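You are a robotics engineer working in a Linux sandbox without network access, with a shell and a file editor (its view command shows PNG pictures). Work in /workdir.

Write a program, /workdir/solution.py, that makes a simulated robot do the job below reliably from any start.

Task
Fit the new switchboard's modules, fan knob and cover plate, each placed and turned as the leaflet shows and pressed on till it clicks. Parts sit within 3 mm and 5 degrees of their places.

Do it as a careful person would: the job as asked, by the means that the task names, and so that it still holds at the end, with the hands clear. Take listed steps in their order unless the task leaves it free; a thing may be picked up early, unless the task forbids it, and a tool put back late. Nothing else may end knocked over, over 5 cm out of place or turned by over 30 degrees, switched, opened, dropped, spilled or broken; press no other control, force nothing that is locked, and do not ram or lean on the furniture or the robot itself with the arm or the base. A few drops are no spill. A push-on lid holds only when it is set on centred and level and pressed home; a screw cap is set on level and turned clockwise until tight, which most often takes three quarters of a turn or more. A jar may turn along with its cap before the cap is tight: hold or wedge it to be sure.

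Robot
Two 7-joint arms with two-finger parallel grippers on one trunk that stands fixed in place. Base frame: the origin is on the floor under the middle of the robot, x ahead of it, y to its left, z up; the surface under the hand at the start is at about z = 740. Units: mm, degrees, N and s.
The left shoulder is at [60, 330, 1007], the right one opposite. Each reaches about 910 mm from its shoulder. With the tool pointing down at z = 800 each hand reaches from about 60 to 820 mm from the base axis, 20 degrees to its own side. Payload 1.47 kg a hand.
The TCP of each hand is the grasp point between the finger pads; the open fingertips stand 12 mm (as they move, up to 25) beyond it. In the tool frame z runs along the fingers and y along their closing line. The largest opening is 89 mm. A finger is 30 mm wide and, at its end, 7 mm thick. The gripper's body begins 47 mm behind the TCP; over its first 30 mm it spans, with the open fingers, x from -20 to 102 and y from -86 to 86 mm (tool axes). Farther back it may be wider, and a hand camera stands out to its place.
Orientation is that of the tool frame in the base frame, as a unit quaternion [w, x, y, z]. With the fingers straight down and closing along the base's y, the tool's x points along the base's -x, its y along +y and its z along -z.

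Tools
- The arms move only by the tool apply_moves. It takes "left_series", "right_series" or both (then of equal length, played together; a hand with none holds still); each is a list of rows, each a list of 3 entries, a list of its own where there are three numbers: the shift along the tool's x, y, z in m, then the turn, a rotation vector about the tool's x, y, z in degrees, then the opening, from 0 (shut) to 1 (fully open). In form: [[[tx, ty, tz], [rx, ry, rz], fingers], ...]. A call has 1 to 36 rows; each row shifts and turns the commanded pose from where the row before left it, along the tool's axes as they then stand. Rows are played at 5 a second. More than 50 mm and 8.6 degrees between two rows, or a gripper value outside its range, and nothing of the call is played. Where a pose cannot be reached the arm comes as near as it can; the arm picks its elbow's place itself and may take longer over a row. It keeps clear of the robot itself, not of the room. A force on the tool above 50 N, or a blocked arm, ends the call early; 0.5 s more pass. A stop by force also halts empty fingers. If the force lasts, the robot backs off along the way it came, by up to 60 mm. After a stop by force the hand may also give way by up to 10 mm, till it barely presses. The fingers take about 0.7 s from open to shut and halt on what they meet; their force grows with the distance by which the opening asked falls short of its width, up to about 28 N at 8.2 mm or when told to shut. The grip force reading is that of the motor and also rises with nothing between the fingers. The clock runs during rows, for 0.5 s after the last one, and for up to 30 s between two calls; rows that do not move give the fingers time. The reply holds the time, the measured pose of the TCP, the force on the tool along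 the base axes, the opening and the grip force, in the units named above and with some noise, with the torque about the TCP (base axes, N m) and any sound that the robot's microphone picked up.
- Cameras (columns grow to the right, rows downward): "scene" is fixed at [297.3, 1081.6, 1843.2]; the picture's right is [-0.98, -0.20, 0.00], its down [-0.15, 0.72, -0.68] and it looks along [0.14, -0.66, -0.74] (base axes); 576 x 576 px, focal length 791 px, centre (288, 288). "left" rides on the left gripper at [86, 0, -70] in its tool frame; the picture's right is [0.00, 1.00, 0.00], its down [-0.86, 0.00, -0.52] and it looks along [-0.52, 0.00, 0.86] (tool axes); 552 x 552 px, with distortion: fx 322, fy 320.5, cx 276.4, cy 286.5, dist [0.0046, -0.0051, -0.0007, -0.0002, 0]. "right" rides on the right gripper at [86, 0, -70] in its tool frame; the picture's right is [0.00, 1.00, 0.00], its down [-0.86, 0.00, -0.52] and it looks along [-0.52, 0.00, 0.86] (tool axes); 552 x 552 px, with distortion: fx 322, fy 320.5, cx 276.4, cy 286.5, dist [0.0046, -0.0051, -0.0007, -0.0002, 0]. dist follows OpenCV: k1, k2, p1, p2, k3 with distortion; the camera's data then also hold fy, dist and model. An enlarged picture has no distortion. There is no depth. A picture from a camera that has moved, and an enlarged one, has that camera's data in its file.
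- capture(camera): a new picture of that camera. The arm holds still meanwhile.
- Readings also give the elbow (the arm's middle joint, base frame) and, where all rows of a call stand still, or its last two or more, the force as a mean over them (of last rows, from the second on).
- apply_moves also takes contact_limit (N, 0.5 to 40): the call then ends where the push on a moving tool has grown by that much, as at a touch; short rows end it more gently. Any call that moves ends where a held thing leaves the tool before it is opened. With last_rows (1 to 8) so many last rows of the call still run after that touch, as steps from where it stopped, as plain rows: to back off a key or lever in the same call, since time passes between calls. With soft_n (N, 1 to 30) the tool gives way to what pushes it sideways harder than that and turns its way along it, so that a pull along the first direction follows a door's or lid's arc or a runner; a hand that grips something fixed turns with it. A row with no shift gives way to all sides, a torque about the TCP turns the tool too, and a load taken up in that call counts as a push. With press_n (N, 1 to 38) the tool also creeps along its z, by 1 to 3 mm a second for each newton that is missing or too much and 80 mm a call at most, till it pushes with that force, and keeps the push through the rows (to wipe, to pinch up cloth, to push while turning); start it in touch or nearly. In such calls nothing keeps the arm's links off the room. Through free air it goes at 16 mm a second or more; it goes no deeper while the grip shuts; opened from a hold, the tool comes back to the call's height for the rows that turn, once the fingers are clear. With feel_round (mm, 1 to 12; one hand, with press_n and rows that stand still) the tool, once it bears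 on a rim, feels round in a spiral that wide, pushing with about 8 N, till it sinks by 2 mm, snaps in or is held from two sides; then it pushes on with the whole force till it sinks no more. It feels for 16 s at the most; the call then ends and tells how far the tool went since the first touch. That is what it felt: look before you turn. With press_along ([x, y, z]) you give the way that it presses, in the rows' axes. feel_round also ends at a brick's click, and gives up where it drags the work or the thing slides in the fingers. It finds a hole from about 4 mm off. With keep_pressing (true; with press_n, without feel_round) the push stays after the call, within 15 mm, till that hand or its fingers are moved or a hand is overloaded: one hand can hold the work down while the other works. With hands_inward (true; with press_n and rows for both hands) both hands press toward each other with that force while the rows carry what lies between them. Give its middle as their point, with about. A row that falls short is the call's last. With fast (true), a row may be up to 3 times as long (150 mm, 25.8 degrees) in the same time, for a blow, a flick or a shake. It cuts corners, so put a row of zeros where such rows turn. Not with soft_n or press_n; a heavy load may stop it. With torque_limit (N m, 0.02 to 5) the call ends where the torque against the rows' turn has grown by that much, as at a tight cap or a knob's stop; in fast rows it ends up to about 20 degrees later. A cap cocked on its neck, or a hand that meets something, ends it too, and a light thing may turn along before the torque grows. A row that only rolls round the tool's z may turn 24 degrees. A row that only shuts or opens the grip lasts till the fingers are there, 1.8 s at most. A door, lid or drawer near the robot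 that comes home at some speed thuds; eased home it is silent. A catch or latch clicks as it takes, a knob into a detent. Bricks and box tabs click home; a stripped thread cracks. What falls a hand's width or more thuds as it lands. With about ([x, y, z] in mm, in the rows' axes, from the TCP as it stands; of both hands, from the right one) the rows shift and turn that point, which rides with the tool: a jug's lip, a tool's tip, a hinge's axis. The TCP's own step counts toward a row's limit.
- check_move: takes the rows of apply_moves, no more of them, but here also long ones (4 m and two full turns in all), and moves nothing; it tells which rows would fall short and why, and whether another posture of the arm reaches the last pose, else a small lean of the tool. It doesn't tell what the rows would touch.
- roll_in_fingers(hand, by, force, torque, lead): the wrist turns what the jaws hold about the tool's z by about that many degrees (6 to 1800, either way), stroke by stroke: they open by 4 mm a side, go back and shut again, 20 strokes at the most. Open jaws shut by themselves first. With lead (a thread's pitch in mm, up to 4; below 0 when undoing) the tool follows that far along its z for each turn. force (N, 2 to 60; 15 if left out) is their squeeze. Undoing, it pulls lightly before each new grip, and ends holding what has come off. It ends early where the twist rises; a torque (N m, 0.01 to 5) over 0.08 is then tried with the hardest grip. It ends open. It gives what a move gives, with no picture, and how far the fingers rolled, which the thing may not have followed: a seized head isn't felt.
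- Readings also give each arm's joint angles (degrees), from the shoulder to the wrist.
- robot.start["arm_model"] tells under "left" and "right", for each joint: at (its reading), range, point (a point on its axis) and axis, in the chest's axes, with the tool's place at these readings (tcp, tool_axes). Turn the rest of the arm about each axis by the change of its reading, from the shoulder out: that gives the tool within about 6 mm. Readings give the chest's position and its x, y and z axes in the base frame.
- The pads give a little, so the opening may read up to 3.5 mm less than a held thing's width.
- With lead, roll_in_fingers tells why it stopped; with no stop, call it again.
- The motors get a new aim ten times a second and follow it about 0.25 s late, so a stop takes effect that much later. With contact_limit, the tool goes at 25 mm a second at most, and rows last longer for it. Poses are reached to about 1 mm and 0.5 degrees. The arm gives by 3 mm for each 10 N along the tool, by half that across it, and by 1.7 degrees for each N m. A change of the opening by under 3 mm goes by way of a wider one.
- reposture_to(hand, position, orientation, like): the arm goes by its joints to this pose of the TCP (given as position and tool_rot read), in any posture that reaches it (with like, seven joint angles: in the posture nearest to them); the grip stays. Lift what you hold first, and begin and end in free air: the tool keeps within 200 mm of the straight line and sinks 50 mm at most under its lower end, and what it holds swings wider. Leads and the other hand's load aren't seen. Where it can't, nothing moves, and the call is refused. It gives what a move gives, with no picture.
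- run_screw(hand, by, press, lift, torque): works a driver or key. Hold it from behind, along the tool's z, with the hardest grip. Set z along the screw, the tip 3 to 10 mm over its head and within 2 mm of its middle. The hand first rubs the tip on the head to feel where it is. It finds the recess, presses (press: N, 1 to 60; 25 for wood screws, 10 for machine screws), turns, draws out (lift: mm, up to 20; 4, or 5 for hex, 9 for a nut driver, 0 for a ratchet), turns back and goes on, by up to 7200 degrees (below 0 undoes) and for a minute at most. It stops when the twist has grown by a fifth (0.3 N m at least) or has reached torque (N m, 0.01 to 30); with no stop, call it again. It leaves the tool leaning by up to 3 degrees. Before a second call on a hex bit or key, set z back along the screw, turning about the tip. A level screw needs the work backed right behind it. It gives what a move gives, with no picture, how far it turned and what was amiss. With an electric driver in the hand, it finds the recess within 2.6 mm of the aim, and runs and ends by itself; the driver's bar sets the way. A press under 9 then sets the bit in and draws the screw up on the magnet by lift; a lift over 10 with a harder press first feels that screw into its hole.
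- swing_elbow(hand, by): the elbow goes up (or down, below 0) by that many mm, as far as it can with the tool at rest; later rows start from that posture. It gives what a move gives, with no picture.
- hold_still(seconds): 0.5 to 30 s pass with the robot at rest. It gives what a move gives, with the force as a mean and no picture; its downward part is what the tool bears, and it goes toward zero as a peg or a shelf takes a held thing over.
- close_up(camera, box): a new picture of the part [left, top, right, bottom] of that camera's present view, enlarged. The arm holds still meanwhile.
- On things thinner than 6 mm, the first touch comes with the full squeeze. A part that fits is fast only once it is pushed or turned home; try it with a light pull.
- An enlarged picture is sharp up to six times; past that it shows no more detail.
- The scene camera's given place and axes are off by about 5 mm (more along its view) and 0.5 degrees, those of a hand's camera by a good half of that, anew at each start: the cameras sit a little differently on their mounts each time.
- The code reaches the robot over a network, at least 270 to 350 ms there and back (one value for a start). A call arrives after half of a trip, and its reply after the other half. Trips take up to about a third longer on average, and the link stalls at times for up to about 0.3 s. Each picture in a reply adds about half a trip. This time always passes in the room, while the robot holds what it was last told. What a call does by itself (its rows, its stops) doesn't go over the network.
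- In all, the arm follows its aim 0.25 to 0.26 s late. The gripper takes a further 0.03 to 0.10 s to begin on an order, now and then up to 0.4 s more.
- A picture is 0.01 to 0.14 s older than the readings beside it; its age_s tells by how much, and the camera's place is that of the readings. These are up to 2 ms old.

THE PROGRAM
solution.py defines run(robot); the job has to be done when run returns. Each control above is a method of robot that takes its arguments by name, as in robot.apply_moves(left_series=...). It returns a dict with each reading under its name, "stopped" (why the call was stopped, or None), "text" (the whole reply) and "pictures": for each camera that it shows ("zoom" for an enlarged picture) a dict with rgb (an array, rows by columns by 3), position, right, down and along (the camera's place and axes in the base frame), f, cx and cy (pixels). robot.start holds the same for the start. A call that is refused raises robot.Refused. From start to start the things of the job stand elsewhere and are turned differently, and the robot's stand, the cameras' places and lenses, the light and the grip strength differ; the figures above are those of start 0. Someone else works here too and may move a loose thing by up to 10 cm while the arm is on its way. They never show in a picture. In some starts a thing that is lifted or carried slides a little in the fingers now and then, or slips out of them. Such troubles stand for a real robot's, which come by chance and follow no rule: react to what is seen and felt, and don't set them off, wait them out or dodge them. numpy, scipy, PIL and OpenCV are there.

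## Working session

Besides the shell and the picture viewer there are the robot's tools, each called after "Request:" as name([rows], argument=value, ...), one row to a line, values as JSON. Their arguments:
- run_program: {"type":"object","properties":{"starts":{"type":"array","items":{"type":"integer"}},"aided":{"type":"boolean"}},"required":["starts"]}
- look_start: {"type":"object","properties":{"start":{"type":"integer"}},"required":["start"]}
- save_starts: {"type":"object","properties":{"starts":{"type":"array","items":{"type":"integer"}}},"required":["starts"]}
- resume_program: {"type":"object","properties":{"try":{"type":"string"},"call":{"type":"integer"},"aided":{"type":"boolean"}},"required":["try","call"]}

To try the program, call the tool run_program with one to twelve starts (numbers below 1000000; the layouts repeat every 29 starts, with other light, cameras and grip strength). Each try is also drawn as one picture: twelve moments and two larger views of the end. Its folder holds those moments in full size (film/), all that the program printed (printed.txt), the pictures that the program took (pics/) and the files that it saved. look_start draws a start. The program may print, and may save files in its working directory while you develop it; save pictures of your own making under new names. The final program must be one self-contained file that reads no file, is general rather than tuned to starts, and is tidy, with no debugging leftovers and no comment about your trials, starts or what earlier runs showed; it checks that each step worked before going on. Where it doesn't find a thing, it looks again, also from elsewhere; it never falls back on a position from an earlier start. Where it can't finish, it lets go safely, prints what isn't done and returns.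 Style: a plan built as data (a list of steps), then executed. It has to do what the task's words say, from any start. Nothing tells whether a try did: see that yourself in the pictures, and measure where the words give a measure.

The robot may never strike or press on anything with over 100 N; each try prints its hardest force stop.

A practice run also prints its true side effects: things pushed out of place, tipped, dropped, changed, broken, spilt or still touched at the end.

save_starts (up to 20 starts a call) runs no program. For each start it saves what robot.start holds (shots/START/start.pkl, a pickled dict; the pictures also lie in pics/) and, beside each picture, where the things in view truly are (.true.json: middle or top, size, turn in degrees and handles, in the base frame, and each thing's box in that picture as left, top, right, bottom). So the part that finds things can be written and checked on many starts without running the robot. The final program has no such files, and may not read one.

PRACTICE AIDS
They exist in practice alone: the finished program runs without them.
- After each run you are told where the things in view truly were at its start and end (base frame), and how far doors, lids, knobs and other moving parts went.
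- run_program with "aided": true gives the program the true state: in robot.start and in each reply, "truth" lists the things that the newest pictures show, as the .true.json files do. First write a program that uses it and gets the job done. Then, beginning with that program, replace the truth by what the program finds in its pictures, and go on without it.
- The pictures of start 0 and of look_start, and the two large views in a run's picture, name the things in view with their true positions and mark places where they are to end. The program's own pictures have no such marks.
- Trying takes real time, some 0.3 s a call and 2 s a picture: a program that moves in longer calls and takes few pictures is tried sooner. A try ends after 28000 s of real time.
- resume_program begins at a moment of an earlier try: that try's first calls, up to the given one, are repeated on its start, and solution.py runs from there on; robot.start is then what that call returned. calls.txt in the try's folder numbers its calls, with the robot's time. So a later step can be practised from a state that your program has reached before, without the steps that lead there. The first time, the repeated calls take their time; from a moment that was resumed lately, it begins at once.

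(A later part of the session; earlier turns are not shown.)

```bash
cd /workdir && cat src/e_bench.py src/f_finding.py
```

```text
# ---------------------------------------------------------------- what stands where, and ways round it

TABLE_HEIGHT = 740.0
MAP_CENTRE, MAP_CELLS, MAP_CELL = np.array([300.0, 0, 0]), 190, 4
HAND_BODY = [block(46, 96, -77, -43), block(80, 124, -200, -68), block(72, 64, -125, -52, x=76), block(124, 124, -320, -200)]


def skin(solid, step):
    """Points all over a block."""
    low, high = solid.corners.min(axis=0), solid.corners.max(axis=0)
    ticks = [np.linspace(a, b, math.ceil((b - a) / step) + 1) for a, b in zip(low, high)]
    grid = np.array(list(itertools.product(*ticks)))
    return grid[(np.isclose(grid, low) | np.isclose(grid, high)).any(axis=1)]


@functools.lru_cache(maxsize=None)
def hand_points(gap):
    fingers = finger_solids(gap)
    return np.concatenate([skin(solid, step) for solid, step in zip(fingers + HAND_BODY, (5, 10, 15) * 2 + (20, 20, 20, 40))])


def clearance(aim, points, obstacles):
    points = carry(tool_pose(aim), points)
    return min(solid.distances(points).min() for solid in obstacles)


@dataclass(eq=False)
class Thing:
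    kind: str
    pose: np.ndarray
    astray: bool = False   # it is tipped over or lies on the box, and has to be stood on the table first

    @property
    def middle(self):
        return carry(self.pose, (0, 0, KINDS[self.kind].waist))


class Bench:
    """What is known of the table and the things on it."""

    def __init__(self):
        self.table, self.box, self.leaflet = TABLE_HEIGHT, None, None
        self.things, self.trays, self.done = [], [], []
        self.wood, self.blue = np.zeros((2, 2 * MAP_CELLS + 1, 2 * MAP_CELLS + 1), np.uint8)
        self.edge = None

    def missing(self):
        """The kinds of which fewer are known than are still to be fitted."""
        return list(self.wanted() - Counter(thing.kind for thing in self.things))

    def wanted(self):
        return Counter(step.kind for step in PLAN if step not in self.done)

    def add(self, thing):
        self.things = [other for other in self.things if np.linalg.norm(other.middle - thing.middle) > 15] + [thing]

    def seats(self, step):
        return [self.box @ pose(step.place, turn) for turn in KINDS[step.kind].turns]

    def in_mouth(self, step):
        """The thing that sits in this step's place and has only to be pressed, or None."""
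        for thing, seat in itertools.product(self.things, self.seats(step)):
            centred = (abs(carry(inverse(seat), thing.pose[:3, 3])) < (3.5, 3.5, 18)).all()
            square = apart(seat, thing.pose)[1] < 6 or (step.kind == "knob" and thing.pose[2, 2] > 0.99)
            if thing.kind == step.kind and centred and square and not thing.astray:
                return thing
        return None

    def map_ground(self, picture):
        """Notes where the picture shows the bare table and the blue trays."""
        ground = picture.from_above(picture.ground, MAP_CENTRE + (0, 0, self.table), MAP_CELLS, MAP_CELL)[0]
        for layer, seen in ((self.wood, ground[..., 0]), (self.blue, ground[..., 1])):
            layer |= cv2.morphologyEx((seen > 0.7).astype(np.uint8), cv2.MORPH_OPEN, np.ones((5, 5), np.uint8))
        patches = [patch for patch in patches_of(self.wood) if cv2.contourArea(patch) > 20000]
        self.edge = cv2.convexHull(np.concatenate(patches)) if patches else None
        closed = cv2.morphologyEx(self.blue * self.top(inset=0), cv2.MORPH_CLOSE, np.ones((9, 9), np.uint8))
        self.trays = [cv2.convexHull(patch) for patch in patches_of(closed) if cv2.contourArea(patch) > 8000]

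    def top(self, inset):
        """The cells of the map that lie this far within the table's edge."""
        cells = np.zeros_like(self.wood)
        if self.edge is not None:
            cv2.fillConvexPoly(cells, np.int32((self.edge - MAP_CENTRE[:2]) / MAP_CELL + MAP_CELLS), 1)
        return cv2.erode(cells, np.ones((2 * round(inset / MAP_CELL) + 1,) * 2, np.uint8))

    def over_table(self, point):
        return self.edge is None or depth_in(self.edge, point) > 5

    def on_box(self, point):
        return self.box is not None and (abs(carry(inverse(self.box), point)[:2]) < (112, 73)).all()

    def floor(self, point):
        """The height at which a part would stand at this point."""
        if self.on_box(point):
            return self.box[2, 3]
        return self.table + TRAY_FLOOR * any(depth_in(tray, point) > 0 for tray in self.trays)

    def standing(self, without=None):
        """What stands on the table, without one loose thing or fitted part."""
        solids = [] if self.leaflet is None else [LEAFLET.moved(self.leaflet @ pose((0, -12, 0)))]
        if self.box is not None:
            solids += placed([BOX_ARROW] + box_shape([step for step in self.done if step is not without]), self.box)
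        for thing in self.things:
            if thing is not without:
                solids += placed(KINDS[thing.kind].bulk, thing.pose)
        return [solid for solid in solids if not solid.flat]

    def obstacles(self, without=None):
        solids = [block(4000, 4000, 0, self.table)] + self.standing(without)
        if self.box is not None:
            solids.append(BOX_BASE.moved(self.box))
        for middle, (width, length), yaw in map(cv2.minAreaRect, self.trays):
            rims = [block(7, length, 0, TRAY_RIM, x=side * (width / 2 - 3)) for side in (-1, 1)]
            rims += [block(width, 7, 0, TRAY_RIM, y=side * (length / 2 - 3)) for side in (-1, 1)]
            solids += placed([block(width, length, 0, TRAY_FLOOR)] + rims, pose((*middle, self.table), yaw))
        return solids

    def free_spots(self, without):
        """Level places with room round them, on the table and in the trays."""
        level = [solid for solid in self.obstacles(without) if solid.corners[:, 2].max() > self.table + TRAY_FLOOR + 1]
        seen = cv2.erode((self.wood | self.blue) * self.top(inset=20), np.ones((9, 9), np.uint8))
        points = level_grid(MAP_CENTRE + (0, 0, self.table + 8), MAP_CELLS, MAP_CELL)[::7, ::7][seen[::7, ::7] > 0]
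        room = np.min([solid.distances(points) for solid in level + self.shadows(without)], axis=0)
        return [np.r_[point[:2], self.floor(point)] for point in points[room > 42]]

    def shadows(self, without):
        """The room under things that overhang the table."""
        solids = [solid for thing in self.things if thing is not without for solid in placed(KINDS[thing.kind].bulk, thing.pose)]
        return [Solid(solid.corners[:, :2], 0, solid.corners[:, 2].max(), None) for solid in solids]


def depth_in(outline, point):
    return cv2.pointPolygonTest(outline, (float(point[0]), float(point[1])), True)


def patches_of(layer):
    """The outlines of a map's patches, in mm."""
    outlines = cv2.findContours(layer, cv2.RETR_EXTERNAL, cv2.CHAIN_APPROX_SIMPLE)[0]
    return [np.float32((outline[:, 0] - MAP_CELLS) * MAP_CELL + MAP_CENTRE[:2]) for outline in outlines]


# ---------------------------------------------------------------- finding things in pictures

PLATE_COLOUR = np.array([0.93, 0.99, 1.02])
# The ways in which a part can lie, as pitch and roll.
UPRIGHT, ON_A_SIDE, FACE_DOWN = [(0, 0)], [(86, 0), (-86, 0), (0, 83), (0, -83)], [(180, 0)]
ANY_WAY = UPRIGHT + ON_A_SIDE + FACE_DOWN


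def spot_box(picture, done, near, within, yaws):
    """Roughly where the box is, or None."""
    guesses = [(None, box_shape(done), pose(near, yaw)) for yaw in yaws]
    _, share, _, at = match([picture], guesses, near, within, radius=185, cell=4, rim=20)[0]
    return at if share > 0.3 else None


def fit_box(picture, done, at, slack, turns=(0,), depth=1.5, hidden_by=()):
    """The box's exact pose, from a guess that may be off by slack."""
    shape, fits = box_shape(done), []
    for turn in turns:
        guess = at @ pose(yaw=turn)
        if slack > 1.5:
            ranges = [span(slack, 2), span(slack, 2), span(depth - 1.5, 6), [0], [0], span(0.6 * slack, 1.5)]
            guess = scan(picture, shape, guess, ranges, 2, spacing=4, hidden_by=hidden_by)
        freedom = (4, 4, depth, 0.25 * depth, 0.25 * depth, 2)
        fits.append(refine([picture], shape, guess, freedom, (2.5, 1.5, 0.8), spacing=2.5, hidden_by=hidden_by))
    return max(fits, key=lambda fit: fit.support)


def levelled(matrix):
    return pose(matrix[:3, 3], yaw_of(matrix))


def calibrate(hand, views):
    """Finds the camera's errors from pictures of the box, each with the pose at which it shows it."""
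    def misses(values):
        found = [values[:3] / 3, values[3:6] / 0.4]
        for picture, seen in views:
            camera = picture.hand_pose @ CAMERA_ON_TOOL @ nudge(values[:6])
            error = inverse(pose(values[6:9], values[9])) @ camera @ inverse(picture.pose) @ seen
            found += [error[:3, 3] / 0.4, Rotation.from_matrix(error[:3, :3]).as_rotvec(degrees=True) / 0.2]
        return np.concatenate(found)

    seen = views[0][1]
    values = least_squares(misses, np.r_[hand.mount, seen[:3, 3], yaw_of(seen)], loss="soft_l1", f_scale=2).x
    colours = []
    for picture, seen in views:
        pixels = picture.project(carry(seen, [(x, y, 0) for x in span(60, 5) for y in (-5, 0, 5)]))
        columns, rows = pixels[picture.shows(pixels)].astype(int).T
        colours += list(picture.data["rgb"][rows, columns])
    hand.mount, hand.tint = values[:6], np.median(colours, axis=0) / PLATE_COLOUR
    return pose(values[6:9], values[9])


def find_leaflet(picture, table):
    """The middle of the leaflet's lower edge, or None."""
    shape = [block(490, 70, 0, 0.1, "wood"), leaflet_part(155, "nothing"), leaflet_part(30, "light")]
    at = pose((850, 50, table), -90)
    for within, turn, step in ((260, 50, 5), (40, 6, 2)):
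        guesses = [(None, shape, at @ pose(yaw=yaw)) for yaw in span(turn, step)]
        _, share, _, at = match([picture], guesses, at[:3, 3], within, radius=270, cell=5, rim=0)[0]
    fit = refine([picture], [LEAFLET], at, (15, 8, 0.1, 0.1, 0.1, 3), (14, 8, 4, 2), spacing=6)
    return fit.pose if share > 0.25 and fit.support > 0.6 else None


def resting_poses(kind, tilts):
    """A part's poses on the level, with its middle over the origin, for these pitches and rolls."""
    for pitch, roll in tilts:
        turned = pose(pitch=pitch, roll=roll)
        corners = carry(turned, corners_of(KINDS[kind].bulk))
        middle = (corners.min(axis=0) + corners.max(axis=0)) / 2
        yield pose((-middle[0], -middle[1], -corners[:, 2].min())) @ turned


def along_pointer(picture, at):
    """The knob's pose, turned to where its white pointer is seen."""
    grid = level_grid((0, 0, KINDS["knob"].top), 70, 0.2)
    tone = cv2.remap(picture.tones[0], np.float32(picture.project(carry(at, grid)) - 0.5), None, cv2.INTER_LINEAR)
    light = cv2.morphologyEx(tone, cv2.MORPH_TOPHAT, np.ones((19, 19), np.uint8)) * (np.hypot(grid[..., 0], grid[..., 1]) < 11.2)
    count, labels = cv2.connectedComponents(np.uint8(light > 0.5 * np.percentile(light, 99)))
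    points = grid[labels == max(range(1, count), key=lambda label: light[labels == label].sum(), default=0)][:, :2]
    line = np.linalg.svd(points - points.mean(axis=0), full_matrices=False)[2][0]
    x, y = line * np.sign(line @ points.mean(axis=0))
    return at @ pose(yaw=math.degrees(math.atan2(-x, y)))


def judge(pictures, kind, at, freedom, hidden_by=()):
    """Fits a guess to the edges. Returns its worth, its share of the best match of colours, and the fit."""
    shape, pivot = KINDS[kind].shape, pose(carry(at, (0, 0, KINDS[kind].waist)))
    pointer_shows = kind == "knob" and at[2, 2] > 0.9
    if pointer_shows:
        at = along_pointer(pictures[0], refine(pictures, KNOB, at, freedom, (3, 2), pivot).pose)
    fit = refine(pictures, shape, at, freedom, (3, 2, 1.2, 0.7), pivot, 1.2, hidden_by)
    if pointer_shows:
        fit.pose = along_pointer(pictures[0], fit.pose)
    area, share = match(pictures, [(kind, shape, fit.pose)], pivot[:3, 3], 0, radius=44, cell=0.8)[0][:2]
    marks = np.mean([marks_seen(picture, shape, fit.pose) for picture in pictures])
    return fit.evidence + area / 8 + 80 * marks, share, fit


def likeliest(pictures, kinds, tilts, spots, within, count):
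    """The kinds and poses near these spots that match the pictures' colours best and differ from each other."""
    rests = [(kind, rest) for kind in kinds for rest in resting_poses(kind, tilts)]
    matches, chosen = [], []
    for spot in spots:
        guesses = [(kind, KINDS[kind].shape, pose(spot, yaw) @ rest) for kind, rest in rests for yaw in range(0, 360, 15)]
        matches += match(pictures, guesses, spot + (0, 0, 20), within, radius=44, cell=1.5 if len(spots) == 1 else 2.5)
    for _, _, kind, at in sorted(matches, key=lambda entry: -entry[0]):
        if len(chosen) < count and not any(kind == rival and np.less(apart(at, other), (12, 40)).all() for rival, other in chosen):
            chosen.append((kind, at))
    return chosen


def identify(picture, spot, within):
    """The part that stands upright near a spot on the table, or None."""
    judged = [(*judge([picture], kind, at, (3, 3, 1.5, 0.05, 0.05, 6)), kind)
              for kind, at in likeliest([picture], PARTS, UPRIGHT, [spot], within, 14)]
    worth, share, fit, kind = max(judged, key=lambda entry: entry[0])
    return Thing(kind, fit.pose) if fit.support > 0.6 and (share > 0.25 or worth > 250 or fit.support > 0.9) else None


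def examine(pictures, guesses):
    """The part that pictures from several sides show near one of the guesses (kind, pose), or None."""
    judged, nearby = [], [span(6, 1.5), span(6, 1.5), [0], [0], [0], span(8, 4)]
    for kind, at in guesses:
        pivot = pose(carry(at, (0, 0, KINDS[kind].waist)))
        for start in (at, scan(pictures[0], KINDS[kind].shape, at, nearby, 1.5, pivot)):
            judged.append((*judge(pictures, kind, start, (3, 3, 2, 5, 5, 6)), kind))
    worth, share, fit, kind = max(judged, key=lambda entry: entry[0])
    return Thing(kind, fit.pose, astray=True) if worth > 50 and (fit.support > 0.6 or share > 0.55) else None


def unexplained(picture, bench):
    """The picture with the box's grey plate for its ground, and without what the box accounts for."""
    pixels = picture.project(carry(bench.box, [(x, y, 0) for x in span(100, 5) for y in (-64, 0, 64)]))
    columns, rows = np.clip(pixels, 0, picture.size - 1).astype(int).T
    shade = np.log((picture.tones[0] + 8) / (np.median(picture.tones[0][rows, columns]) + 8))
    neutral, other = picture.looks[..., :2].sum(axis=2), copy.copy(picture)
    other.looks = np.float32(np.dstack([neutral * ramp(shade, 0.15, 0.35), neutral * ramp(-shade, 0.15, 0.3), picture.looks[..., 2:]]))
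    expected = np.zeros_like(other.looks)
    for solid in placed(box_shape(bench.done)[2:], bench.box):
        cv2.fillConvexPoly(expected, np.int32(picture.hull(solid.corners)[1]), GAINS[solid.paint][:4])
    other.clear = picture.clear * ((other.looks * expected).sum(axis=2) < 0.4)
    return other


def find_on_box(pictures, kind, bench):
    """A part that lies loose on the box's plate or on the fitted parts, or None."""
    tiles = [(x, y, z) for x in (-84, -28, 28, 84) for y in (-50, 0, 50) for z in (0, 10) if z == 0 or (abs(x) < 50 and bench.done)]
    changes = [unexplained(picture, bench) for picture in pictures]
    return examine(pictures, likeliest(changes, [kind], ANY_WAY, carry(bench.box, tiles), 30, 16))


def find_in_mouth(pictures, step, bench):
    """The step's part, if it sits squarely in its place; else None."""
    shape, seat = KINDS[step.kind].shape[step.place[2] < 0:], bench.seats(step)[0]
    fits = [refine(pictures, KNOB if step.kind == "knob" else shape, seat @ pose((0, 0, height)), (1, 1, 3, 1, 1, 1.5), (2, 1.2, 0.7))
            for height in range(0, KINDS[step.kind].let_go[1] + 1, 4)]
    fit = max(fits, key=lambda fit: fit.support)
    at = along_pointer(pictures[0], fit.pose) if step.kind == "knob" else fit.pose
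    marks = np.mean([marks_seen(picture, shape, at) for picture in pictures])
    return Thing(step.kind, at) if fit.support > 0.55 and marks > -0.2 else None


def spot_cover(picture, near, within):
    """Roughly where the cover is, or None."""
    guesses = [(None, KINDS["cover"].shape, pose(near, yaw)) for yaw in range(0, 180, 5)]
    _, share, _, at = match([picture], guesses, near + (0, 0, 8), within, radius=150, cell=4, rim=12)[0]
    return at if share > 0.25 else None


def fit_cover(picture, at):
    shape = KINDS["cover"].shape
    at = scan(picture, shape, at, [span(8, 2), span(8, 2), [-10, -5, 0, 5], [0], [0], span(4.5, 1.5)], 2, spacing=4)
    fit = refine([picture], shape, at, (4, 4, 5, 3, 3, 2), (4, 3, 2, 1.2, 0.8), spacing=3)
    return Thing("cover", fit.pose) if fit.support > 0.6 else None


def still_there(picture, thing):
    """False if the picture shows the thing's place without it."""
    if not picture.shows(picture.project(corners_of(placed(KINDS[thing.kind].bulk, thing.pose))), 5).all():
        return True
    radius, cell = (150, 4) if thing.kind == "cover" else (44, 1.5)
    return match([picture], [(None, KINDS[thing.kind].shape, thing.pose)], thing.middle, 4, radius, cell)[0][1] > 0.15


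def odd_spot(picture, bench, passed_over):
    """A place on the table where the picture shows something small that is not known yet, or None."""
    unknown = copy.copy(picture)
    unknown.clear = picture.clear.copy()
    unknown.blank_out(bench.standing(), margin=3)
    centre = MAP_CENTRE + (0, 0, bench.table)
    grid = level_grid(centre, MAP_CELLS, MAP_CELL)
    stuff = unknown.from_above(picture.looks, centre, MAP_CELLS, MAP_CELL)[0][..., :3].sum(axis=2) * bench.top(inset=8)
    peaks = cv2.GaussianBlur(stuff, (0, 0), 9 / MAP_CELL) - cv2.GaussianBlur(stuff, (0, 0), 45 / MAP_CELL)
    for spot in passed_over:
        peaks[np.linalg.norm(grid - picture.onto_plane(spot + (0, 0, 20), bench.table), axis=2) < 32] = 0
    if peaks.max() < 0.2:
        return None
    peak = grid[np.unravel_index(peaks.argmax(), peaks.shape)]
    weights = stuff * (np.linalg.norm(grid - peak, axis=2) < 30)
    spot = picture.onto_plane((grid * weights[..., None]).sum(axis=(0, 1)) / weights.sum(), bench.table + 20)
    return np.r_[spot[:2], bench.floor(spot)]
```

```bash
cd /workdir && cat src/g_planning.py
```

```text
# ---------------------------------------------------------------- planning moves

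HOVER, SPARE_OPENING, RELEASE = 42.0, 15.0, 6.0
# How far below a thing's waist the fingertips go (the deeper, the more it may slide), and how they lean.
DEPTHS, LEANS = (8, 4), (0, -12, 12, 24, 35, 45)
TIPPING_DEPTHS, TIPPING_LEANS = (8, 4, 1), (-30, -24, -12, 0, 15, 30, 45, 52, 57, 62)
LEAN_RANGE = (-36, 66)
ON_AN_EDGE = [(12, 0), (-12, 0), (0, 12), (0, -12)]   # from these tilts a part drops back upright


def route(hand, start, end, points, obstacles, allowed=lambda aim: True):
    """Waypoints from start to end that keep these points of the tool clear, or None."""
    margin = min(12, clearance(start, points, obstacles) - 1, clearance(end, points, obstacles) - 1)
    spare = min(8, hand.spare_reach(start) - 1, hand.spare_reach(end) - 1)
    for lift, hub_reach in itertools.product((0, 30, 60, 110, 180, 260), (None, 620, 540, 460)):
        level = min(start[2], end[2]) + lift
        first, last = [raised(aim, max(level - aim[2], 0)) for aim in (start, end)]
        waypoints = [first, last, end]
        if hub_reach:
            hub = hand.shoulder + hub_reach * heading_vector(hand.bearing((start + end) / 2))
            hub[0], hub[2] = max(hub[0], 420), (first[2] + last[2]) / 2
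            waypoints[1:1] = [np.r_[hub, aim[3:]] for aim in (start, end)]
        aims = [aim for a, b in zip([start] + waypoints, waypoints) for aim in between(a, b, 20, 10)]
        if (all(hand.spare_reach(aim) > spare and allowed(aim) for aim in aims)
                and all(clearance(aim, points, obstacles) > margin for aim in aims)):
            return [b for a, b in zip([start] + waypoints, waypoints) if not np.allclose(a, b)] or [end]
    return None


def aim_with(point_of_tool, point, heading, lean):
    """The aim that brings a point of the tool to a point in the room."""
    return np.r_[point - carry(tool_pose((0, 0, 0, heading, lean)), point_of_tool), heading, lean]


def viewpoints(hand, point, distance, obstacles, swings=(0, -30, 30, -60, 60), leans=(20, 35, 50)):
    """Aims from which the hand's camera sees a point past the fingers, the most direct ones first."""
    sight = CAMERA_ON_TOOL[:3, 3] + distance * np.array([-math.sin(math.radians(20)), 0, math.cos(math.radians(20))])
    for lean, swing in itertools.product(leans, swings):
        aim = hand.unwound(aim_with(sight, point, hand.bearing(point) + swing, lean))
        if hand.comfortable(aim, 25) and clearance(aim, hand_points(FULL_OPENING), obstacles) > 20:
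            yield aim


def stretch(hand, aim):
    """How awkward it is for the arm to come down to an aim; infinite if it cannot."""
    if not (hand.comfortable(aim, 8) and hand.comfortable(raised(aim, HOVER), 8) and LEAN_RANGE[0] < aim[4] < LEAN_RANGE[1]):
        return math.inf
    return abs(aim[4]) / 15 + max(0, 35 - hand.spare_reach(aim)) / 15 + max(0, abs(hand.twist(aim)) - 100) / 25


def crowding(aim, gap, obstacles):
    room = clearance(aim, hand_points(round(gap)), obstacles)
    return 4 / room if room > 1.4 else math.inf


@dataclass
class Grip:
    hand: Hand
    kind: str
    width: float
    held: np.ndarray   # the thing's pose in the tool's frame

    def aim_for(self, at):
        """The aim at which the thing has this pose."""
        return self.hand.unwound(Hand.aim_of(at @ inverse(self.held), 0))

    def suits(self, at):
        """Can the hand hold the thing tilted like this, with its closing line level?"""
        return abs((at @ inverse(self.held))[2, 1]) < 0.25 and LEAN_RANGE[0] < self.aim_for(at)[4] < LEAN_RANGE[1]

    def points(self):
        load = np.concatenate([skin(solid, 12) for solid in KINDS[self.kind].bulk])
        return np.concatenate([hand_points(round(self.width)), carry(self.held, load)])


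def grips(hands, thing, obstacles):
    """The ways to take a thing as it lies, each with its cost. One that lies face down is taken by its foot."""
    kind, face_down = KINDS[thing.kind], thing.pose[2, 2] < -0.5
    point = carry(thing.pose, (0, 0, 4.5)) if face_down else thing.middle
    for angle in range(0, 360, 15 if thing.kind == "knob" else 90):
        line = thing.pose[:3, :3] @ heading_vector(angle)
        width = np.ptp(kind.bulk[0].corners @ heading_vector(angle)) if face_down else kind.widths[angle // 90 % 2]
        if width is None or abs(line[2]) > 0.25:
            continue
        for lean, depth in itertools.product(*((TIPPING_LEANS, TIPPING_DEPTHS) if thing.astray else (LEANS, DEPTHS))):
            pad = (-0.2 * np.clip(lean, -45, 45), 0, fingertip(width) - depth)
            aim = aim_with(pad, point, math.degrees(math.atan2(line[0], -line[1])), lean)
            costs = [stretch(hand, aim) + (max(DEPTHS) - depth) / 4 for hand in hands]
            crowded = crowding(aim, width + SPARE_OPENING, obstacles) if min(costs) < math.inf else math.inf
            for hand, cost in zip(hands, costs):
                if cost + crowded < math.inf:
                    yield cost + crowded, Grip(hand, thing.kind, width, inverse(tool_pose(aim)) @ thing.pose)


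def release_height(grip, seat, obstacles):
    """How far above its seat a part is when the fingers can go no lower; None if that is too high."""
    aim, (least, most) = grip.aim_for(seat), KINDS[grip.kind].let_go
    points = hand_points(round(grip.width + RELEASE))
    return next((height for height in range(least, most + 1) if clearance(raised(aim, height), points, obstacles) > 1.2), None)


def seating_cost(grip, seat, obstacles):
    cost = stretch(grip.hand, grip.aim_for(seat))
    height = release_height(grip, seat, obstacles) if cost < math.inf else None
    return math.inf if height is None else cost + 0.15 * (height - KINDS[grip.kind].let_go[0])


def ways_to_seat(hands, thing, step, bench):
    """(cost, grip, seat) for each way to carry a thing straight to its seat."""
    obstacles, others = bench.obstacles(), bench.obstacles(without=thing)
    ways = [(cost + seating_cost(grip, seat, others) + 0.5 * grip.hand.parked, grip, seat)
            for cost, grip in grips(hands, thing, obstacles) for seat in bench.seats(step)]
    return [way for way in ways if way[0] < math.inf]


def ways_to_set_down(options, thing, bench, tilts, onward):
    """(grip, pose) for setting a thing on a free spot, best first; onward(pose) is the cost of going on from there."""
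    others, ways = bench.obstacles(without=thing), []
    spots = sorted(bench.free_spots(without=thing), key=lambda spot: np.linalg.norm(spot - bench.box[:3, 3] + (150, 0, 0)))
    for rest in resting_poses(thing.kind, tilts):
        suited = [(cost, grip) for cost, grip in options if grip.suits(rest)][:8]
        for spot, yaw in itertools.product(spots[:60], range(0, 360, 30)) if suited else ():
            at, way = pose(spot, yaw) @ rest, np.linalg.norm(spot - thing.middle)
            further = min(onward(at), 15) + way / 400 + 3 * (way < 80)
            ways += [(cost + stretch(grip.hand, grip.aim_for(at)) + further, grip, at) for cost, grip in suited]
    for _, grip, at in sorted((way for way in ways if way[0] < math.inf), key=lambda way: way[0]):
        load = corners_of(placed(KINDS[thing.kind].bulk, pose((0, 0, 4)) @ at))
        if (crowding(grip.aim_for(at), grip.width + RELEASE, others) < 2
                and min(solid.distances(load).min() for solid in others) > 2):
            yield grip, at


def onward_cost(hands, thing, step, bench):
    """A function that tells the cost of carrying a thing to its seat from a pose on the table."""
    others = bench.obstacles(without=thing)
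    options = [(cost + seating_cost(grip, seat, others), grip) for seat in bench.seats(step)
               for cost, grip in grips(hands, Thing(thing.kind, seat @ pose((0, 0, 25))), others)]
    options = sorted(options, key=lambda option: option[0])[:6]
    return lambda at: min([cost + stretch(grip.hand, grip.aim_for(at)) for cost, grip in options], default=math.inf)


def righting_cost(hands, at):
    """How awkward it is to take a tipped part in such a way that it can be stood up."""
    facing = math.degrees(math.atan2(at[1, 2], at[0, 2]))
    return min(stretch(hand, np.r_[at[:3, 3], facing, -24]) for hand in hands)


def ways_to_carry(hands, things, step, bench):
    """(thing, grip, pose, whether that is its seat): straight to the seat, else to a spot from which it is easier.

    The last resort is to move what stands close to the things out of the way.
    """
    ways = [(cost, thing, grip, seat) for thing in things if not thing.astray
            for cost, grip, seat in ways_to_seat(hands, thing, step, bench)]
    for _, thing, grip, seat in sorted(ways, key=lambda way: way[0])[:16]:
        yield thing, grip, seat, True
    gaps = {other: min(np.linalg.norm(other.middle - thing.middle) for thing in things) for other in bench.things}
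    for thing in sorted((other for other in gaps if gaps[other] < 75), key=lambda other: (gaps[other], other.astray)):
        options = sorted(grips(hands, thing, bench.obstacles()), key=lambda option: option[0])
        onward = onward_cost(hands, thing, step, bench) if thing in things else lambda at: 0
        righting = functools.partial(righting_cost, hands)
        stages = [(UPRIGHT, onward), (ON_AN_EDGE, onward), (ON_A_SIDE, righting), (FACE_DOWN, righting)]
        for tilts, cost in stages if thing.astray else stages[:1]:
            for grip, at in itertools.islice(ways_to_set_down(options, thing, bench, tilts, cost), 30):
                yield thing, grip, at, False


def ways_to_press(hands, step, bench, obstacles):
    """(cost, hand, aim, opening) for the ways to set the fingertips on a seated part."""
    opening = 0 if step.kind != "regulator" else 31 if step in bench.done else 17   # astride its knob or its shaft
    top = carry(bench.box, np.add(step.place, (0, 0, KINDS[step.kind].top)))
    ways = []
    for hand, swing, lean in itertools.product(hands, range(0, 360, 15), (0, 15, 25, 35, 45)):
        aim = hand.unwound(aim_with((-14 if lean else 0, 0, fingertip(opening)), top, yaw_of(bench.box) + swing, lean))
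        cost = stretch(hand, aim) + abs(aim[3] - hand.aim[3]) / 90 + np.linalg.norm(aim[:3] - hand.aim[:3]) / 100
        if cost < math.inf:
            ways.append((cost + crowding(raised(aim, 0.7), opening, obstacles), hand, aim, opening))
    return sorted((way for way in ways if way[0] < math.inf), key=lambda way: way[0])
```

```bash
cd /workdir && cat src/h_job.py
```

```text
# ---------------------------------------------------------------- the job

# From where the table is looked over: the hand, and the point at which it looks.
SURVEY = [("left", (720, 50)), ("left", (640, 420)), ("right", (740, -300)), ("right", (560, -60)),
          ("right", (540, -400)), ("left", (520, 150)), ("left", (760, 250)), ("right", (780, -80))]
# Where a part's mouth is felt for: along the hand's heading, and along its closing line.
SEARCH = [(0.3, 0), (1.5, 0), (-0.9, 0), (0.3, 1.2), (0.3, -1.2), (2.7, 0), (-2.1, 0)]
ATTEMPTS = 18


class Job:
    def __init__(self, robot):
        self.robot, self.bench, self.sounds = robot, Bench(), Counter()
        self.hands = {side: Hand(robot, side, self.sounds) for side in ("left", "right")}
        self.tried, self.doubts = [], []
        self.grip = self.load = None

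    # ---- going about

    def make_room_for(self, hand):
        for other in self.hands.values():
            if other is not hand:
                self.park(other)

    def travel(self, hand, aim):
        """Brings a hand to an aim, with the other one out of its way. False if there is no way."""
        self.make_room_for(hand)
        hand.parked = False
        return self.go(hand, aim)

    def go(self, hand, aim):
        loaded = self.grip is not None and self.grip.hand is hand
        points = self.grip.points() if loaded else hand_points(round(max(hand.gap, hand.opening)))
        for _ in range(3):
            waypoints = route(hand, hand.aim, aim, points, self.bench.obstacles(without=self.load),
                              self.bench.over_table if loaded else lambda aim: True)
            if waypoints is None or not hand.can_follow(waypoints):
                return False
            if hand.move(*waypoints, step=26 if loaded else 44):
                return True
            if hand.reply["stopped"]:
                if loaded:
                    self.check_load()
                self.rise(hand, 30)
                raise Trouble(f"the {hand.side} hand was stopped on its way: {hand.reply['stopped']}")
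        return False

    def park(self, hand):
        """Takes a hand out of the way, and its arm back to an easy posture."""
        places = [(x, hand.shoulder[1] * aside, z, 0, 15) for x, aside, z in ((380, 1.4, 1020), (440, 1.2, 1060), (480, 1.4, 980))]
        for _ in range(2):
            if hand.parked:
                return
            hand.parked = any(self.go(hand, hand.unwound(place)) for place in places)
            if not hand.parked:
                self.rise(hand, 150)
            if hand.strain > 35 and hand.aim[2] > self.bench.table + 180:
                hand.unwind()
        if not hand.parked:
            raise Trouble(f"the {hand.side} hand finds no way aside")

    def stand_back(self, strain=0):
        """Parks the hands whose arms are strained by at least this much."""
        for hand in self.hands.values():
            if hand.strain >= strain:
                with contextlib.suppress(Trouble):
                    self.park(hand)

    def rise(self, hand, by):
        """Straight up, as far as the arm reaches."""
        heights = [height for height in np.linspace(by, 0, 6)[:-1] if hand.spare_reach(raised(hand.aim, height)) > 2]
        if heights:
            hand.move(raised(hand.aim, heights[0]))

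    def view(self, hand, point, distance):
        if self.grip is None:
            hand.opening = FULL_OPENING
        return any(self.travel(hand, aim) for aim in viewpoints(hand, point, distance, self.bench.obstacles(without=self.load)))

    def views_of(self, hand, point, radius):
        """Enlarged pictures of a point, from directions as different as they can be."""
        hand.opening = FULL_OPENING
        options, taken = list(viewpoints(hand, point, 230, self.bench.obstacles(), range(-75, 76, 25), (5, 20, 35, 50))), []
        while options:
            novelty = [min([apart(tool_pose(aim), other)[1] for other in taken] or [abs(hand.twist(aim))]) for aim in options]
            if self.travel(hand, options.pop(int(np.argmax(novelty)))):
                taken.append(hand.measured)
                yield hand.look_at(point, radius)

    def pictures_of(self, point, radius):
        """Three pictures of a point from different sides, without the known loose things."""
        views = (self.views_of(hand, point, radius) for hand in self.nearest_hands(point))
        pictures = list(itertools.islice(itertools.chain.from_iterable(views), 3))
        for picture, thing in itertools.product(pictures, self.bench.things):
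            picture.blank_out(placed(KINDS[thing.kind].bulk, thing.pose), margin=0)
        return pictures

    def nearest_hands(self, point):
        return sorted(self.hands.values(), key=lambda hand: np.linalg.norm(hand.shoulder - point))

    # ---- looking

    def get_ready(self):
        """Finds the box and the leaflet, calibrates both cameras on the box, and finds the parts."""
        bench = self.bench
        for side, point in SURVEY:
            hand = self.hands[side]
            if (bench.box is None or bench.leaflet is None) and self.view(hand, np.r_[point, bench.table], 420):
                picture = hand.look()
                if bench.leaflet is None:
                    bench.leaflet = find_leaflet(picture, bench.table)
                if bench.box is None:
                    self.find_box(hand, picture, np.r_[620, 60, bench.table + BOX_HEIGHT], 300, range(0, 360, 8), (0, 180))
        if bench.box is None:
            raise Trouble("the box is nowhere to be seen")
        for hand in self.hands.values():
            self.calibrate(hand)
        self.survey(SURVEY[:3], lambda: False)
        self.survey(SURVEY[3:], lambda: not bench.missing())
        self.look_closer(bench.box[:3, 3])

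    def find_box(self, hand, picture, near, within, yaws, turns=(0,)):
        bench = self.bench
        guess = spot_box(picture, bench.done, near, within, yaws)
        if guess is not None:
            fit = fit_box(hand.look_at(guess[:3, 3], 150), bench.done, guess, 10, turns, 8, self.load_solids(picture))
            if fit.support > 0.6:
                bench.box = levelled(fit.pose)
                return True
        return False

    def find_box_again(self, hand):
        near = self.bench.box[:3, 3]
        for offset in ((0, 0, 0), (-80, 60, 0), (40, -80, 0)):
            if self.view(hand, near + offset, 340) and self.find_box(hand, hand.look(), near, 140, yaw_of(self.bench.box) + span(48, 8)):
                return
        raise Trouble("the box is not where it was")

    def check_box(self, hand):
        """Takes the box's exact pose from where the hand is. False if it had to be looked for."""
        picture = hand.look()
        fit = fit_box(picture, self.bench.done, self.bench.box, 6, hidden_by=self.load_solids(picture))
        if fit.support < 0.6:
            self.find_box_again(hand)
            return False
        self.bench.box = levelled(fit.pose)
        return True

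    def load_solids(self, picture):
        return [] if self.grip is None else placed(KINDS[self.grip.kind].bulk, picture.hand_pose @ self.grip.held)

    def calibrate(self, hand):
        bench = self.bench
        for _ in range(3):
            views = []
            for picture in itertools.islice(self.views_of(hand, bench.box[:3, 3], 115), 4):
                fit = fit_box(picture, bench.done, bench.box, 8, depth=8)
                if fit.support < 0.7:
                    break
                views.append((picture, fit.pose))
            if len(views) >= 3:
                bench.box = calibrate(hand, views)
                if hand is self.hands["left"]:
                    bench.table = bench.box[2, 3] - BOX_HEIGHT
                return
            self.find_box_again(hand)
        raise Trouble(f"the {hand.side} camera could not be calibrated")

    def survey(self, views, enough):
        for side, point in views:
            if enough():
                return
            if self.view(self.hands[side], np.r_[point, self.bench.table], 420):
                self.look_over(self.hands[side])

    def look_over(self, hand):
        """Brings what is known of the loose things in view up to date."""
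        bench, picture = self.bench, hand.look()
        bench.map_ground(picture)
        bench.things = [thing for thing in bench.things if still_there(picture, thing)]
        for height in (bench.table + TRAY_RIM, bench.box[2, 3] + 10):
            if "cover" in bench.missing():
                guess = spot_cover(picture, picture.onto_plane(carry(picture.pose, (0, -20, 100)), height), 320)
                cover = None if guess is None else fit_cover(hand.look_at(guess[:3, 3], 160), guess)
                bench.things += [cover] if cover else []
        passed_over = []
        while len(passed_over) < 16 and (spot := odd_spot(picture, bench, passed_over)) is not None:
            passed_over.append(spot)
            thing = identify(hand.look_at(spot + (0, 0, 20), 62), spot, 18)
            if thing:
                bench.add(thing)
            else:
                self.doubts.append(spot)

    def look_closer(self, near):
        """Looks from several sides for missing parts: where something unknown was seen, and then on the box."""
        bench, spots, self.doubts = self.bench, sorted(self.doubts, key=lambda spot: np.linalg.norm(spot - near)), []
        while spots and (kinds := [kind for kind in bench.missing() if kind in PARTS]):
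            spot = spots[0]
            spots = [other for other in spots if np.linalg.norm(other - spot) > 15]
            pictures = self.pictures_of(spot + (0, 0, 15), 75)
            if pictures and (thing := examine(pictures, likeliest(pictures, kinds, ANY_WAY, [spot], 22, 16))):
                bench.add(thing)
        step = PLAN[len(bench.done)]
        if step.kind in bench.missing() and (pictures := self.pictures_of(bench.box[:3, 3], 130)):
            thing = find_in_mouth(pictures, step, bench) or (step.kind in PARTS and find_on_box(pictures, step.kind, bench))
            if thing:
                bench.add(thing)

    def look_for(self, thing):
        """Looks round the place where a thing went missing."""
        bench = self.bench
        bench.things = [other for other in bench.things if other is not thing]
        for hand in self.nearest_hands(thing.middle):
            if bench.on_box(thing.middle) and thing.kind != "cover" and self.view(hand, bench.box[:3, 3], 340):
                self.check_box(hand)
            if self.view(hand, np.r_[thing.middle[:2], bench.table], 380):
                self.look_over(hand)
                break
        self.look_closer(thing.middle)

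    def things_for(self, step):
        """The loose things that may be this step's part. One that lies on the box is in the way, and goes first."""
        def found():
            return [thing for thing in bench.things if thing.kind == step.kind]

        bench = self.bench
        for _ in range(2):
            if not found():
                surplus = Counter(thing.kind for thing in bench.things) - bench.wanted()
                bench.things = [thing for thing in bench.things if thing.kind not in surplus]
                self.survey(SURVEY, lambda: not bench.missing())
                self.look_closer(bench.box[:3, 3])
        if not found():
            raise Failure(f"no {step.kind} is to be seen")
        return [thing for thing in found() if bench.on_box(thing.middle)] or found()

    # ---- handling

    def choose(self, step, things):
        """A thing, a grip on it, the pose to bring it to, and whether that is its seat; untried grips first."""
        self.stand_back(strain=85)
        for again in (False, True):
            for thing, grip, at, is_seat in ways_to_carry(list(self.hands.values()), things, step, self.bench):
                pick = grip.aim_for(thing.pose)
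                if any(np.allclose(pick, aim, atol=6) for aim in self.tried) == again and self.practicable(thing, grip, at, is_seat):
                    self.tried.append(pick)
                    return thing, grip, at, is_seat
        raise Trouble(f"there is no way to carry the {step.kind}")

    def practicable(self, thing, grip, at, is_seat):
        """Has the arm a way to the thing, and on with it?"""
        hand, bench, pick, place = grip.hand, self.bench, grip.aim_for(thing.pose), grip.aim_for(at)
        there = route(hand, hand.aim, raised(pick, HOVER), hand_points(round(grip.width + SPARE_OPENING)), bench.obstacles())
        onward = there and route(hand, raised(pick, HOVER), raised(place, HOVER), grip.points(), bench.obstacles(thing), bench.over_table)
        if not onward:
            return False
        self.make_room_for(hand)
        return hand.can_follow(there + [pick, raised(pick, HOVER)] + onward + [raised(place, 10 * is_seat)])

    def as_planned(self, hand, thing):
        """Takes a thing's exact pose from above it. False if it is another thing or lies otherwise than thought."""
        if thing.kind == "cover":
            seen = fit_cover(hand.look(), thing.pose)
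        else:
            seen = identify(hand.look_at(thing.middle, 55), np.r_[thing.middle[:2], self.bench.floor(thing.middle)], 12)
        if seen is None:
            self.rise(hand, 40)
            self.look_for(thing)
            return False
        before, known_as = thing.pose, thing.kind
        turned = [seen.pose @ pose(yaw=turn) for turn in KINDS[seen.kind].turns]
        thing.kind, thing.pose = seen.kind, min(turned, key=lambda at: apart(at, before)[1])
        return thing.kind == known_as and np.less(apart(before, thing.pose), (7, 8)).all()

    def take(self, thing, grip):
        """Picks a thing up. False if the plan has to be made anew."""
        hand = grip.hand
        hand.opening = grip.width + SPARE_OPENING
        if not self.travel(hand, raised(grip.aim_for(thing.pose), HOVER)):
            raise Trouble(f"the hand does not get to the {thing.kind}")
        if not (thing.astray or self.as_planned(hand, thing)):
            return False
        aim = grip.aim_for(thing.pose)
        if not hand.move(aim, step=4, touch=5) and hand.aim[2] > aim[2] + 2:
            self.rise(hand, HOVER)
            self.look_for(thing)
            raise Trouble(f"the fingers met something on the way down to the {thing.kind}")
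        hand.open_to(0)
        if not hand.holds(grip.width):
            hand.open_to(grip.width + SPARE_OPENING)
            self.rise(hand, HOVER)
            self.look_for(thing)
            raise Trouble(f"the fingers missed the {thing.kind}")
        missed = carry(inverse(hand.measured), thing.middle) - carry(grip.held, (0, 0, KINDS[thing.kind].waist))
        grip.held = pose(missed * (1, 0, 1)) @ grip.held
        self.grip, self.load = grip, thing
        hand.move(raised(aim, HOVER))
        self.check_load()
        return True

    def check_load(self):
        hand, thing = self.grip.hand, self.load
        if not hand.holds(self.grip.width):
            self.grip = self.load = None
            thing.pose = pose(hand.aim[:3])
            self.rise(hand, 40)
            self.look_for(thing)
            raise Trouble(f"the {thing.kind} slipped from the fingers")

    def bring_over(self, aim):
        arrived = self.travel(self.grip.hand, raised(aim, HOVER))
        self.check_load()
        if not arrived:
            raise Trouble(f"the {self.grip.kind} cannot be brought to its place")

    def release(self, at):
        hand, thing = self.grip.hand, self.load
        hand.open_to(self.grip.width + RELEASE)
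        thing.pose, thing.astray, self.grip, self.load = at, False, None, None
        self.rise(hand, 30)

    def set_down(self, at):
        hand, thing, aim = self.grip.hand, self.load, self.grip.aim_for(at)
        self.bring_over(aim)
        if hand.move(raised(aim, 16), step=5, touch=4):
            hand.move(raised(aim, -2), step=2, touch=3)
        self.release(at)
        if at[2, 2] < 0.999:
            self.look_for(thing)

    def set_into(self, step, seat):
        """Sets the load into the mouth of its place and lets go of it."""
        bench, grip, hand = self.bench, self.grip, self.grip.hand
        in_box, most = inverse(bench.box) @ seat, KINDS[step.kind].let_go[1]
        for offset in SEARCH:
            self.bring_over(grip.aim_for(bench.box @ in_box))
            if not self.check_box(hand):
                continue
            seat = bench.box @ in_box
            aim, height = grip.aim_for(seat), release_height(grip, seat, bench.obstacles(without=self.load)) or most
            aim[:3] += carry(pose(yaw=aim[3]), (*offset, 0))
            if hand.move(raised(aim, most + 13), step=5, touch=4):
                hand.settle()
                for force in (4, 7):
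                    if hand.move(raised(aim, height), step=2, touch=force) or hand.measured[2, 3] - aim[2] < height + 3:
                        if step.kind == "cover":   # it hangs over the modules, which do not guide it yet
                            hand.settle()
                        self.check_load()
                        return self.release(seat)
                    if hand.measured[2, 3] - aim[2] > BODY + 5:   # it stands on a neighbour
                        break
            hand.move(raised(aim, HOVER), step=15)
        raise Trouble(f"the {step.kind} does not go into its place")

    def point_knob(self, step, thing):
        """Turns the knob on its shaft till it points the right way."""
        seat = self.bench.seats(step)[0]
        ways = [(cost + apart(tool_pose(grip.aim_for(seat)), grip.hand.measured)[1] / 15 + 2 * grip.hand.parked, grip)
                for cost, grip in grips(list(self.hands.values()), Thing("knob", seat), self.bench.obstacles())]
        for _, grip in sorted(ways, key=lambda way: way[0])[:8]:
            hand = grip.hand
            hand.opening = grip.width + SPARE_OPENING
            if not self.travel(hand, raised(grip.aim_for(seat), 36)):
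                continue
            seen = find_in_mouth([hand.look_at(thing.middle, 45)], step, self.bench)
            if seen is None:
                self.look_for(thing)
                break
            askew = wrap(yaw_of(seen.pose) - yaw_of(seat))
            if abs(askew) < 1.5:
                return
            start, end = [grip.aim_for(pose(seen.pose[:3, 3], yaw_of(seat) + turn)) for turn in (np.clip(askew, -25, 25), 0)]
            if hand.move(raised(start, 25)) and hand.move(start, step=4, touch=4):
                hand.settle()
                hand.open_to(grip.width - 3)
                hand.move(end)
                hand.open_to(grip.width + RELEASE)
            self.rise(hand, 30)
        raise Trouble("the knob does not point the right way")

    def press(self, step, thing, forces):
        """Presses a step's part with these forces till it clicks. Returns how far above its seat it then is."""
        bench, snaps = self.bench, self.sounds["snap"]
        for _, hand, aim, opening in ways_to_press(list(self.hands.values()), step, bench, bench.obstacles(without=thing))[:8]:
            hand.opening = opening
            if self.travel(hand, raised(aim, 26)):
                break
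        else:
            raise Trouble(f"there is no way to press the {step.kind}")
        hand.open_to(opening)
        for number, force in enumerate(forces):
            hand.move(raised(aim, -2 - force), step=min(force / 3, 2), touch=force)
            if step.kind == "cover" and self.sounds["snap"] == snaps and hand.measured[2, 3] - aim[2] > 2.5:
                hand.feel_round(4, force)
            above = hand.measured[2, 3] - aim[2]
            if (self.sounds["snap"] > snaps and above < 3) or (number and above > KINDS[step.kind].let_go[1] + 2):
                break
        hand.move(raised(hand.aim, 50))
        return above

    def secure(self, near):
        """If a fitted part was heard to pop out, presses the likely ones till it clicks again: wide ones, close by."""
        for step in sorted(self.bench.done, key=lambda step: math.dist(step.place, near.place) - 50 * (step.kind in ("socket", "regulator"))):
            if self.sounds["pop"] > 0:
                snaps = self.sounds["snap"]
                try:
                    self.press(step, step, KINDS[step.kind].presses[:2])
                except Trouble as trouble:
                    print(f"A part may have popped out: {trouble}.")
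                self.sounds["pop"] -= self.sounds["snap"] - snaps
                self.sounds["snap"] = snaps
        del self.sounds["pop"]

    def press_home(self, step, thing):
        if step.kind == "knob" and not self.sounds["snap"]:
            self.point_knob(step, thing)
        self.secure(step)
        if self.press(step, thing, KINDS[step.kind].presses) > 3 or not self.sounds["snap"]:
            self.look_for(thing)
            raise Trouble(f"the {step.kind} did not click home")
        self.bench.things.remove(thing)
        self.bench.done.append(step)
        self.secure(step)
        del self.sounds["snap"]

    def free_hand(self):
        """Sets down what is still held: where it was taken from, or else on a free spot."""
        if self.grip is None:
            return
        grip, thing = self.grip, self.load
        back = [thing.pose] if thing.kind == "cover" or not self.bench.on_box(thing.middle) else []
        elsewhere = (at for tilts in (UPRIGHT, ON_A_SIDE) for _, at in ways_to_set_down([(0, grip)], thing, self.bench, tilts, lambda at: 0))
        for at in itertools.chain(back, itertools.islice(elsewhere, 12)):
            try:
                return self.set_down(at)
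            except Trouble:
                if self.grip is None:
                    return
        raise Failure(f"there is no place to set the {thing.kind} down")

    def carry_out(self, step):
        self.tried = []
        for _ in range(ATTEMPTS):
            try:
                things = self.things_for(step)
                if thing := self.bench.in_mouth(step):
                    return self.press_home(step, thing)
                thing, grip, at, is_seat = self.choose(step, things)
                if not self.take(thing, grip):
                    continue
                if is_seat:
                    self.set_into(step, at)
                else:
                    self.set_down(at)
            except (Trouble, self.robot.Refused) as trouble:
                print(f"Trying again: {trouble}.")
                self.free_hand()
                self.stand_back()
        raise Failure(f"the {step.kind} could not be fitted")

    def withdraw(self):
        """Lowers what is still held till it stands, lets go, and takes the hands out of the way."""
        if self.grip is not None:
            hand = self.grip.hand
            hand.move(raised(hand.aim, self.bench.table - hand.aim[2]), step=5, touch=3)
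            self.release(hand.measured @ self.grip.held)
        self.stand_back()


def run(robot):
    job = Job(robot)
    try:
        job.get_ready()
        for step in PLAN:
            job.carry_out(step)
    except (Trouble, Failure, robot.Refused) as trouble:
        print(f"Stopped: {trouble}.")
    job.withdraw()
    left = [step.kind for step in PLAN if step not in job.bench.done]
    print("Not fitted: " + ", ".join(left) + "." if left else "All parts are fitted.")
```

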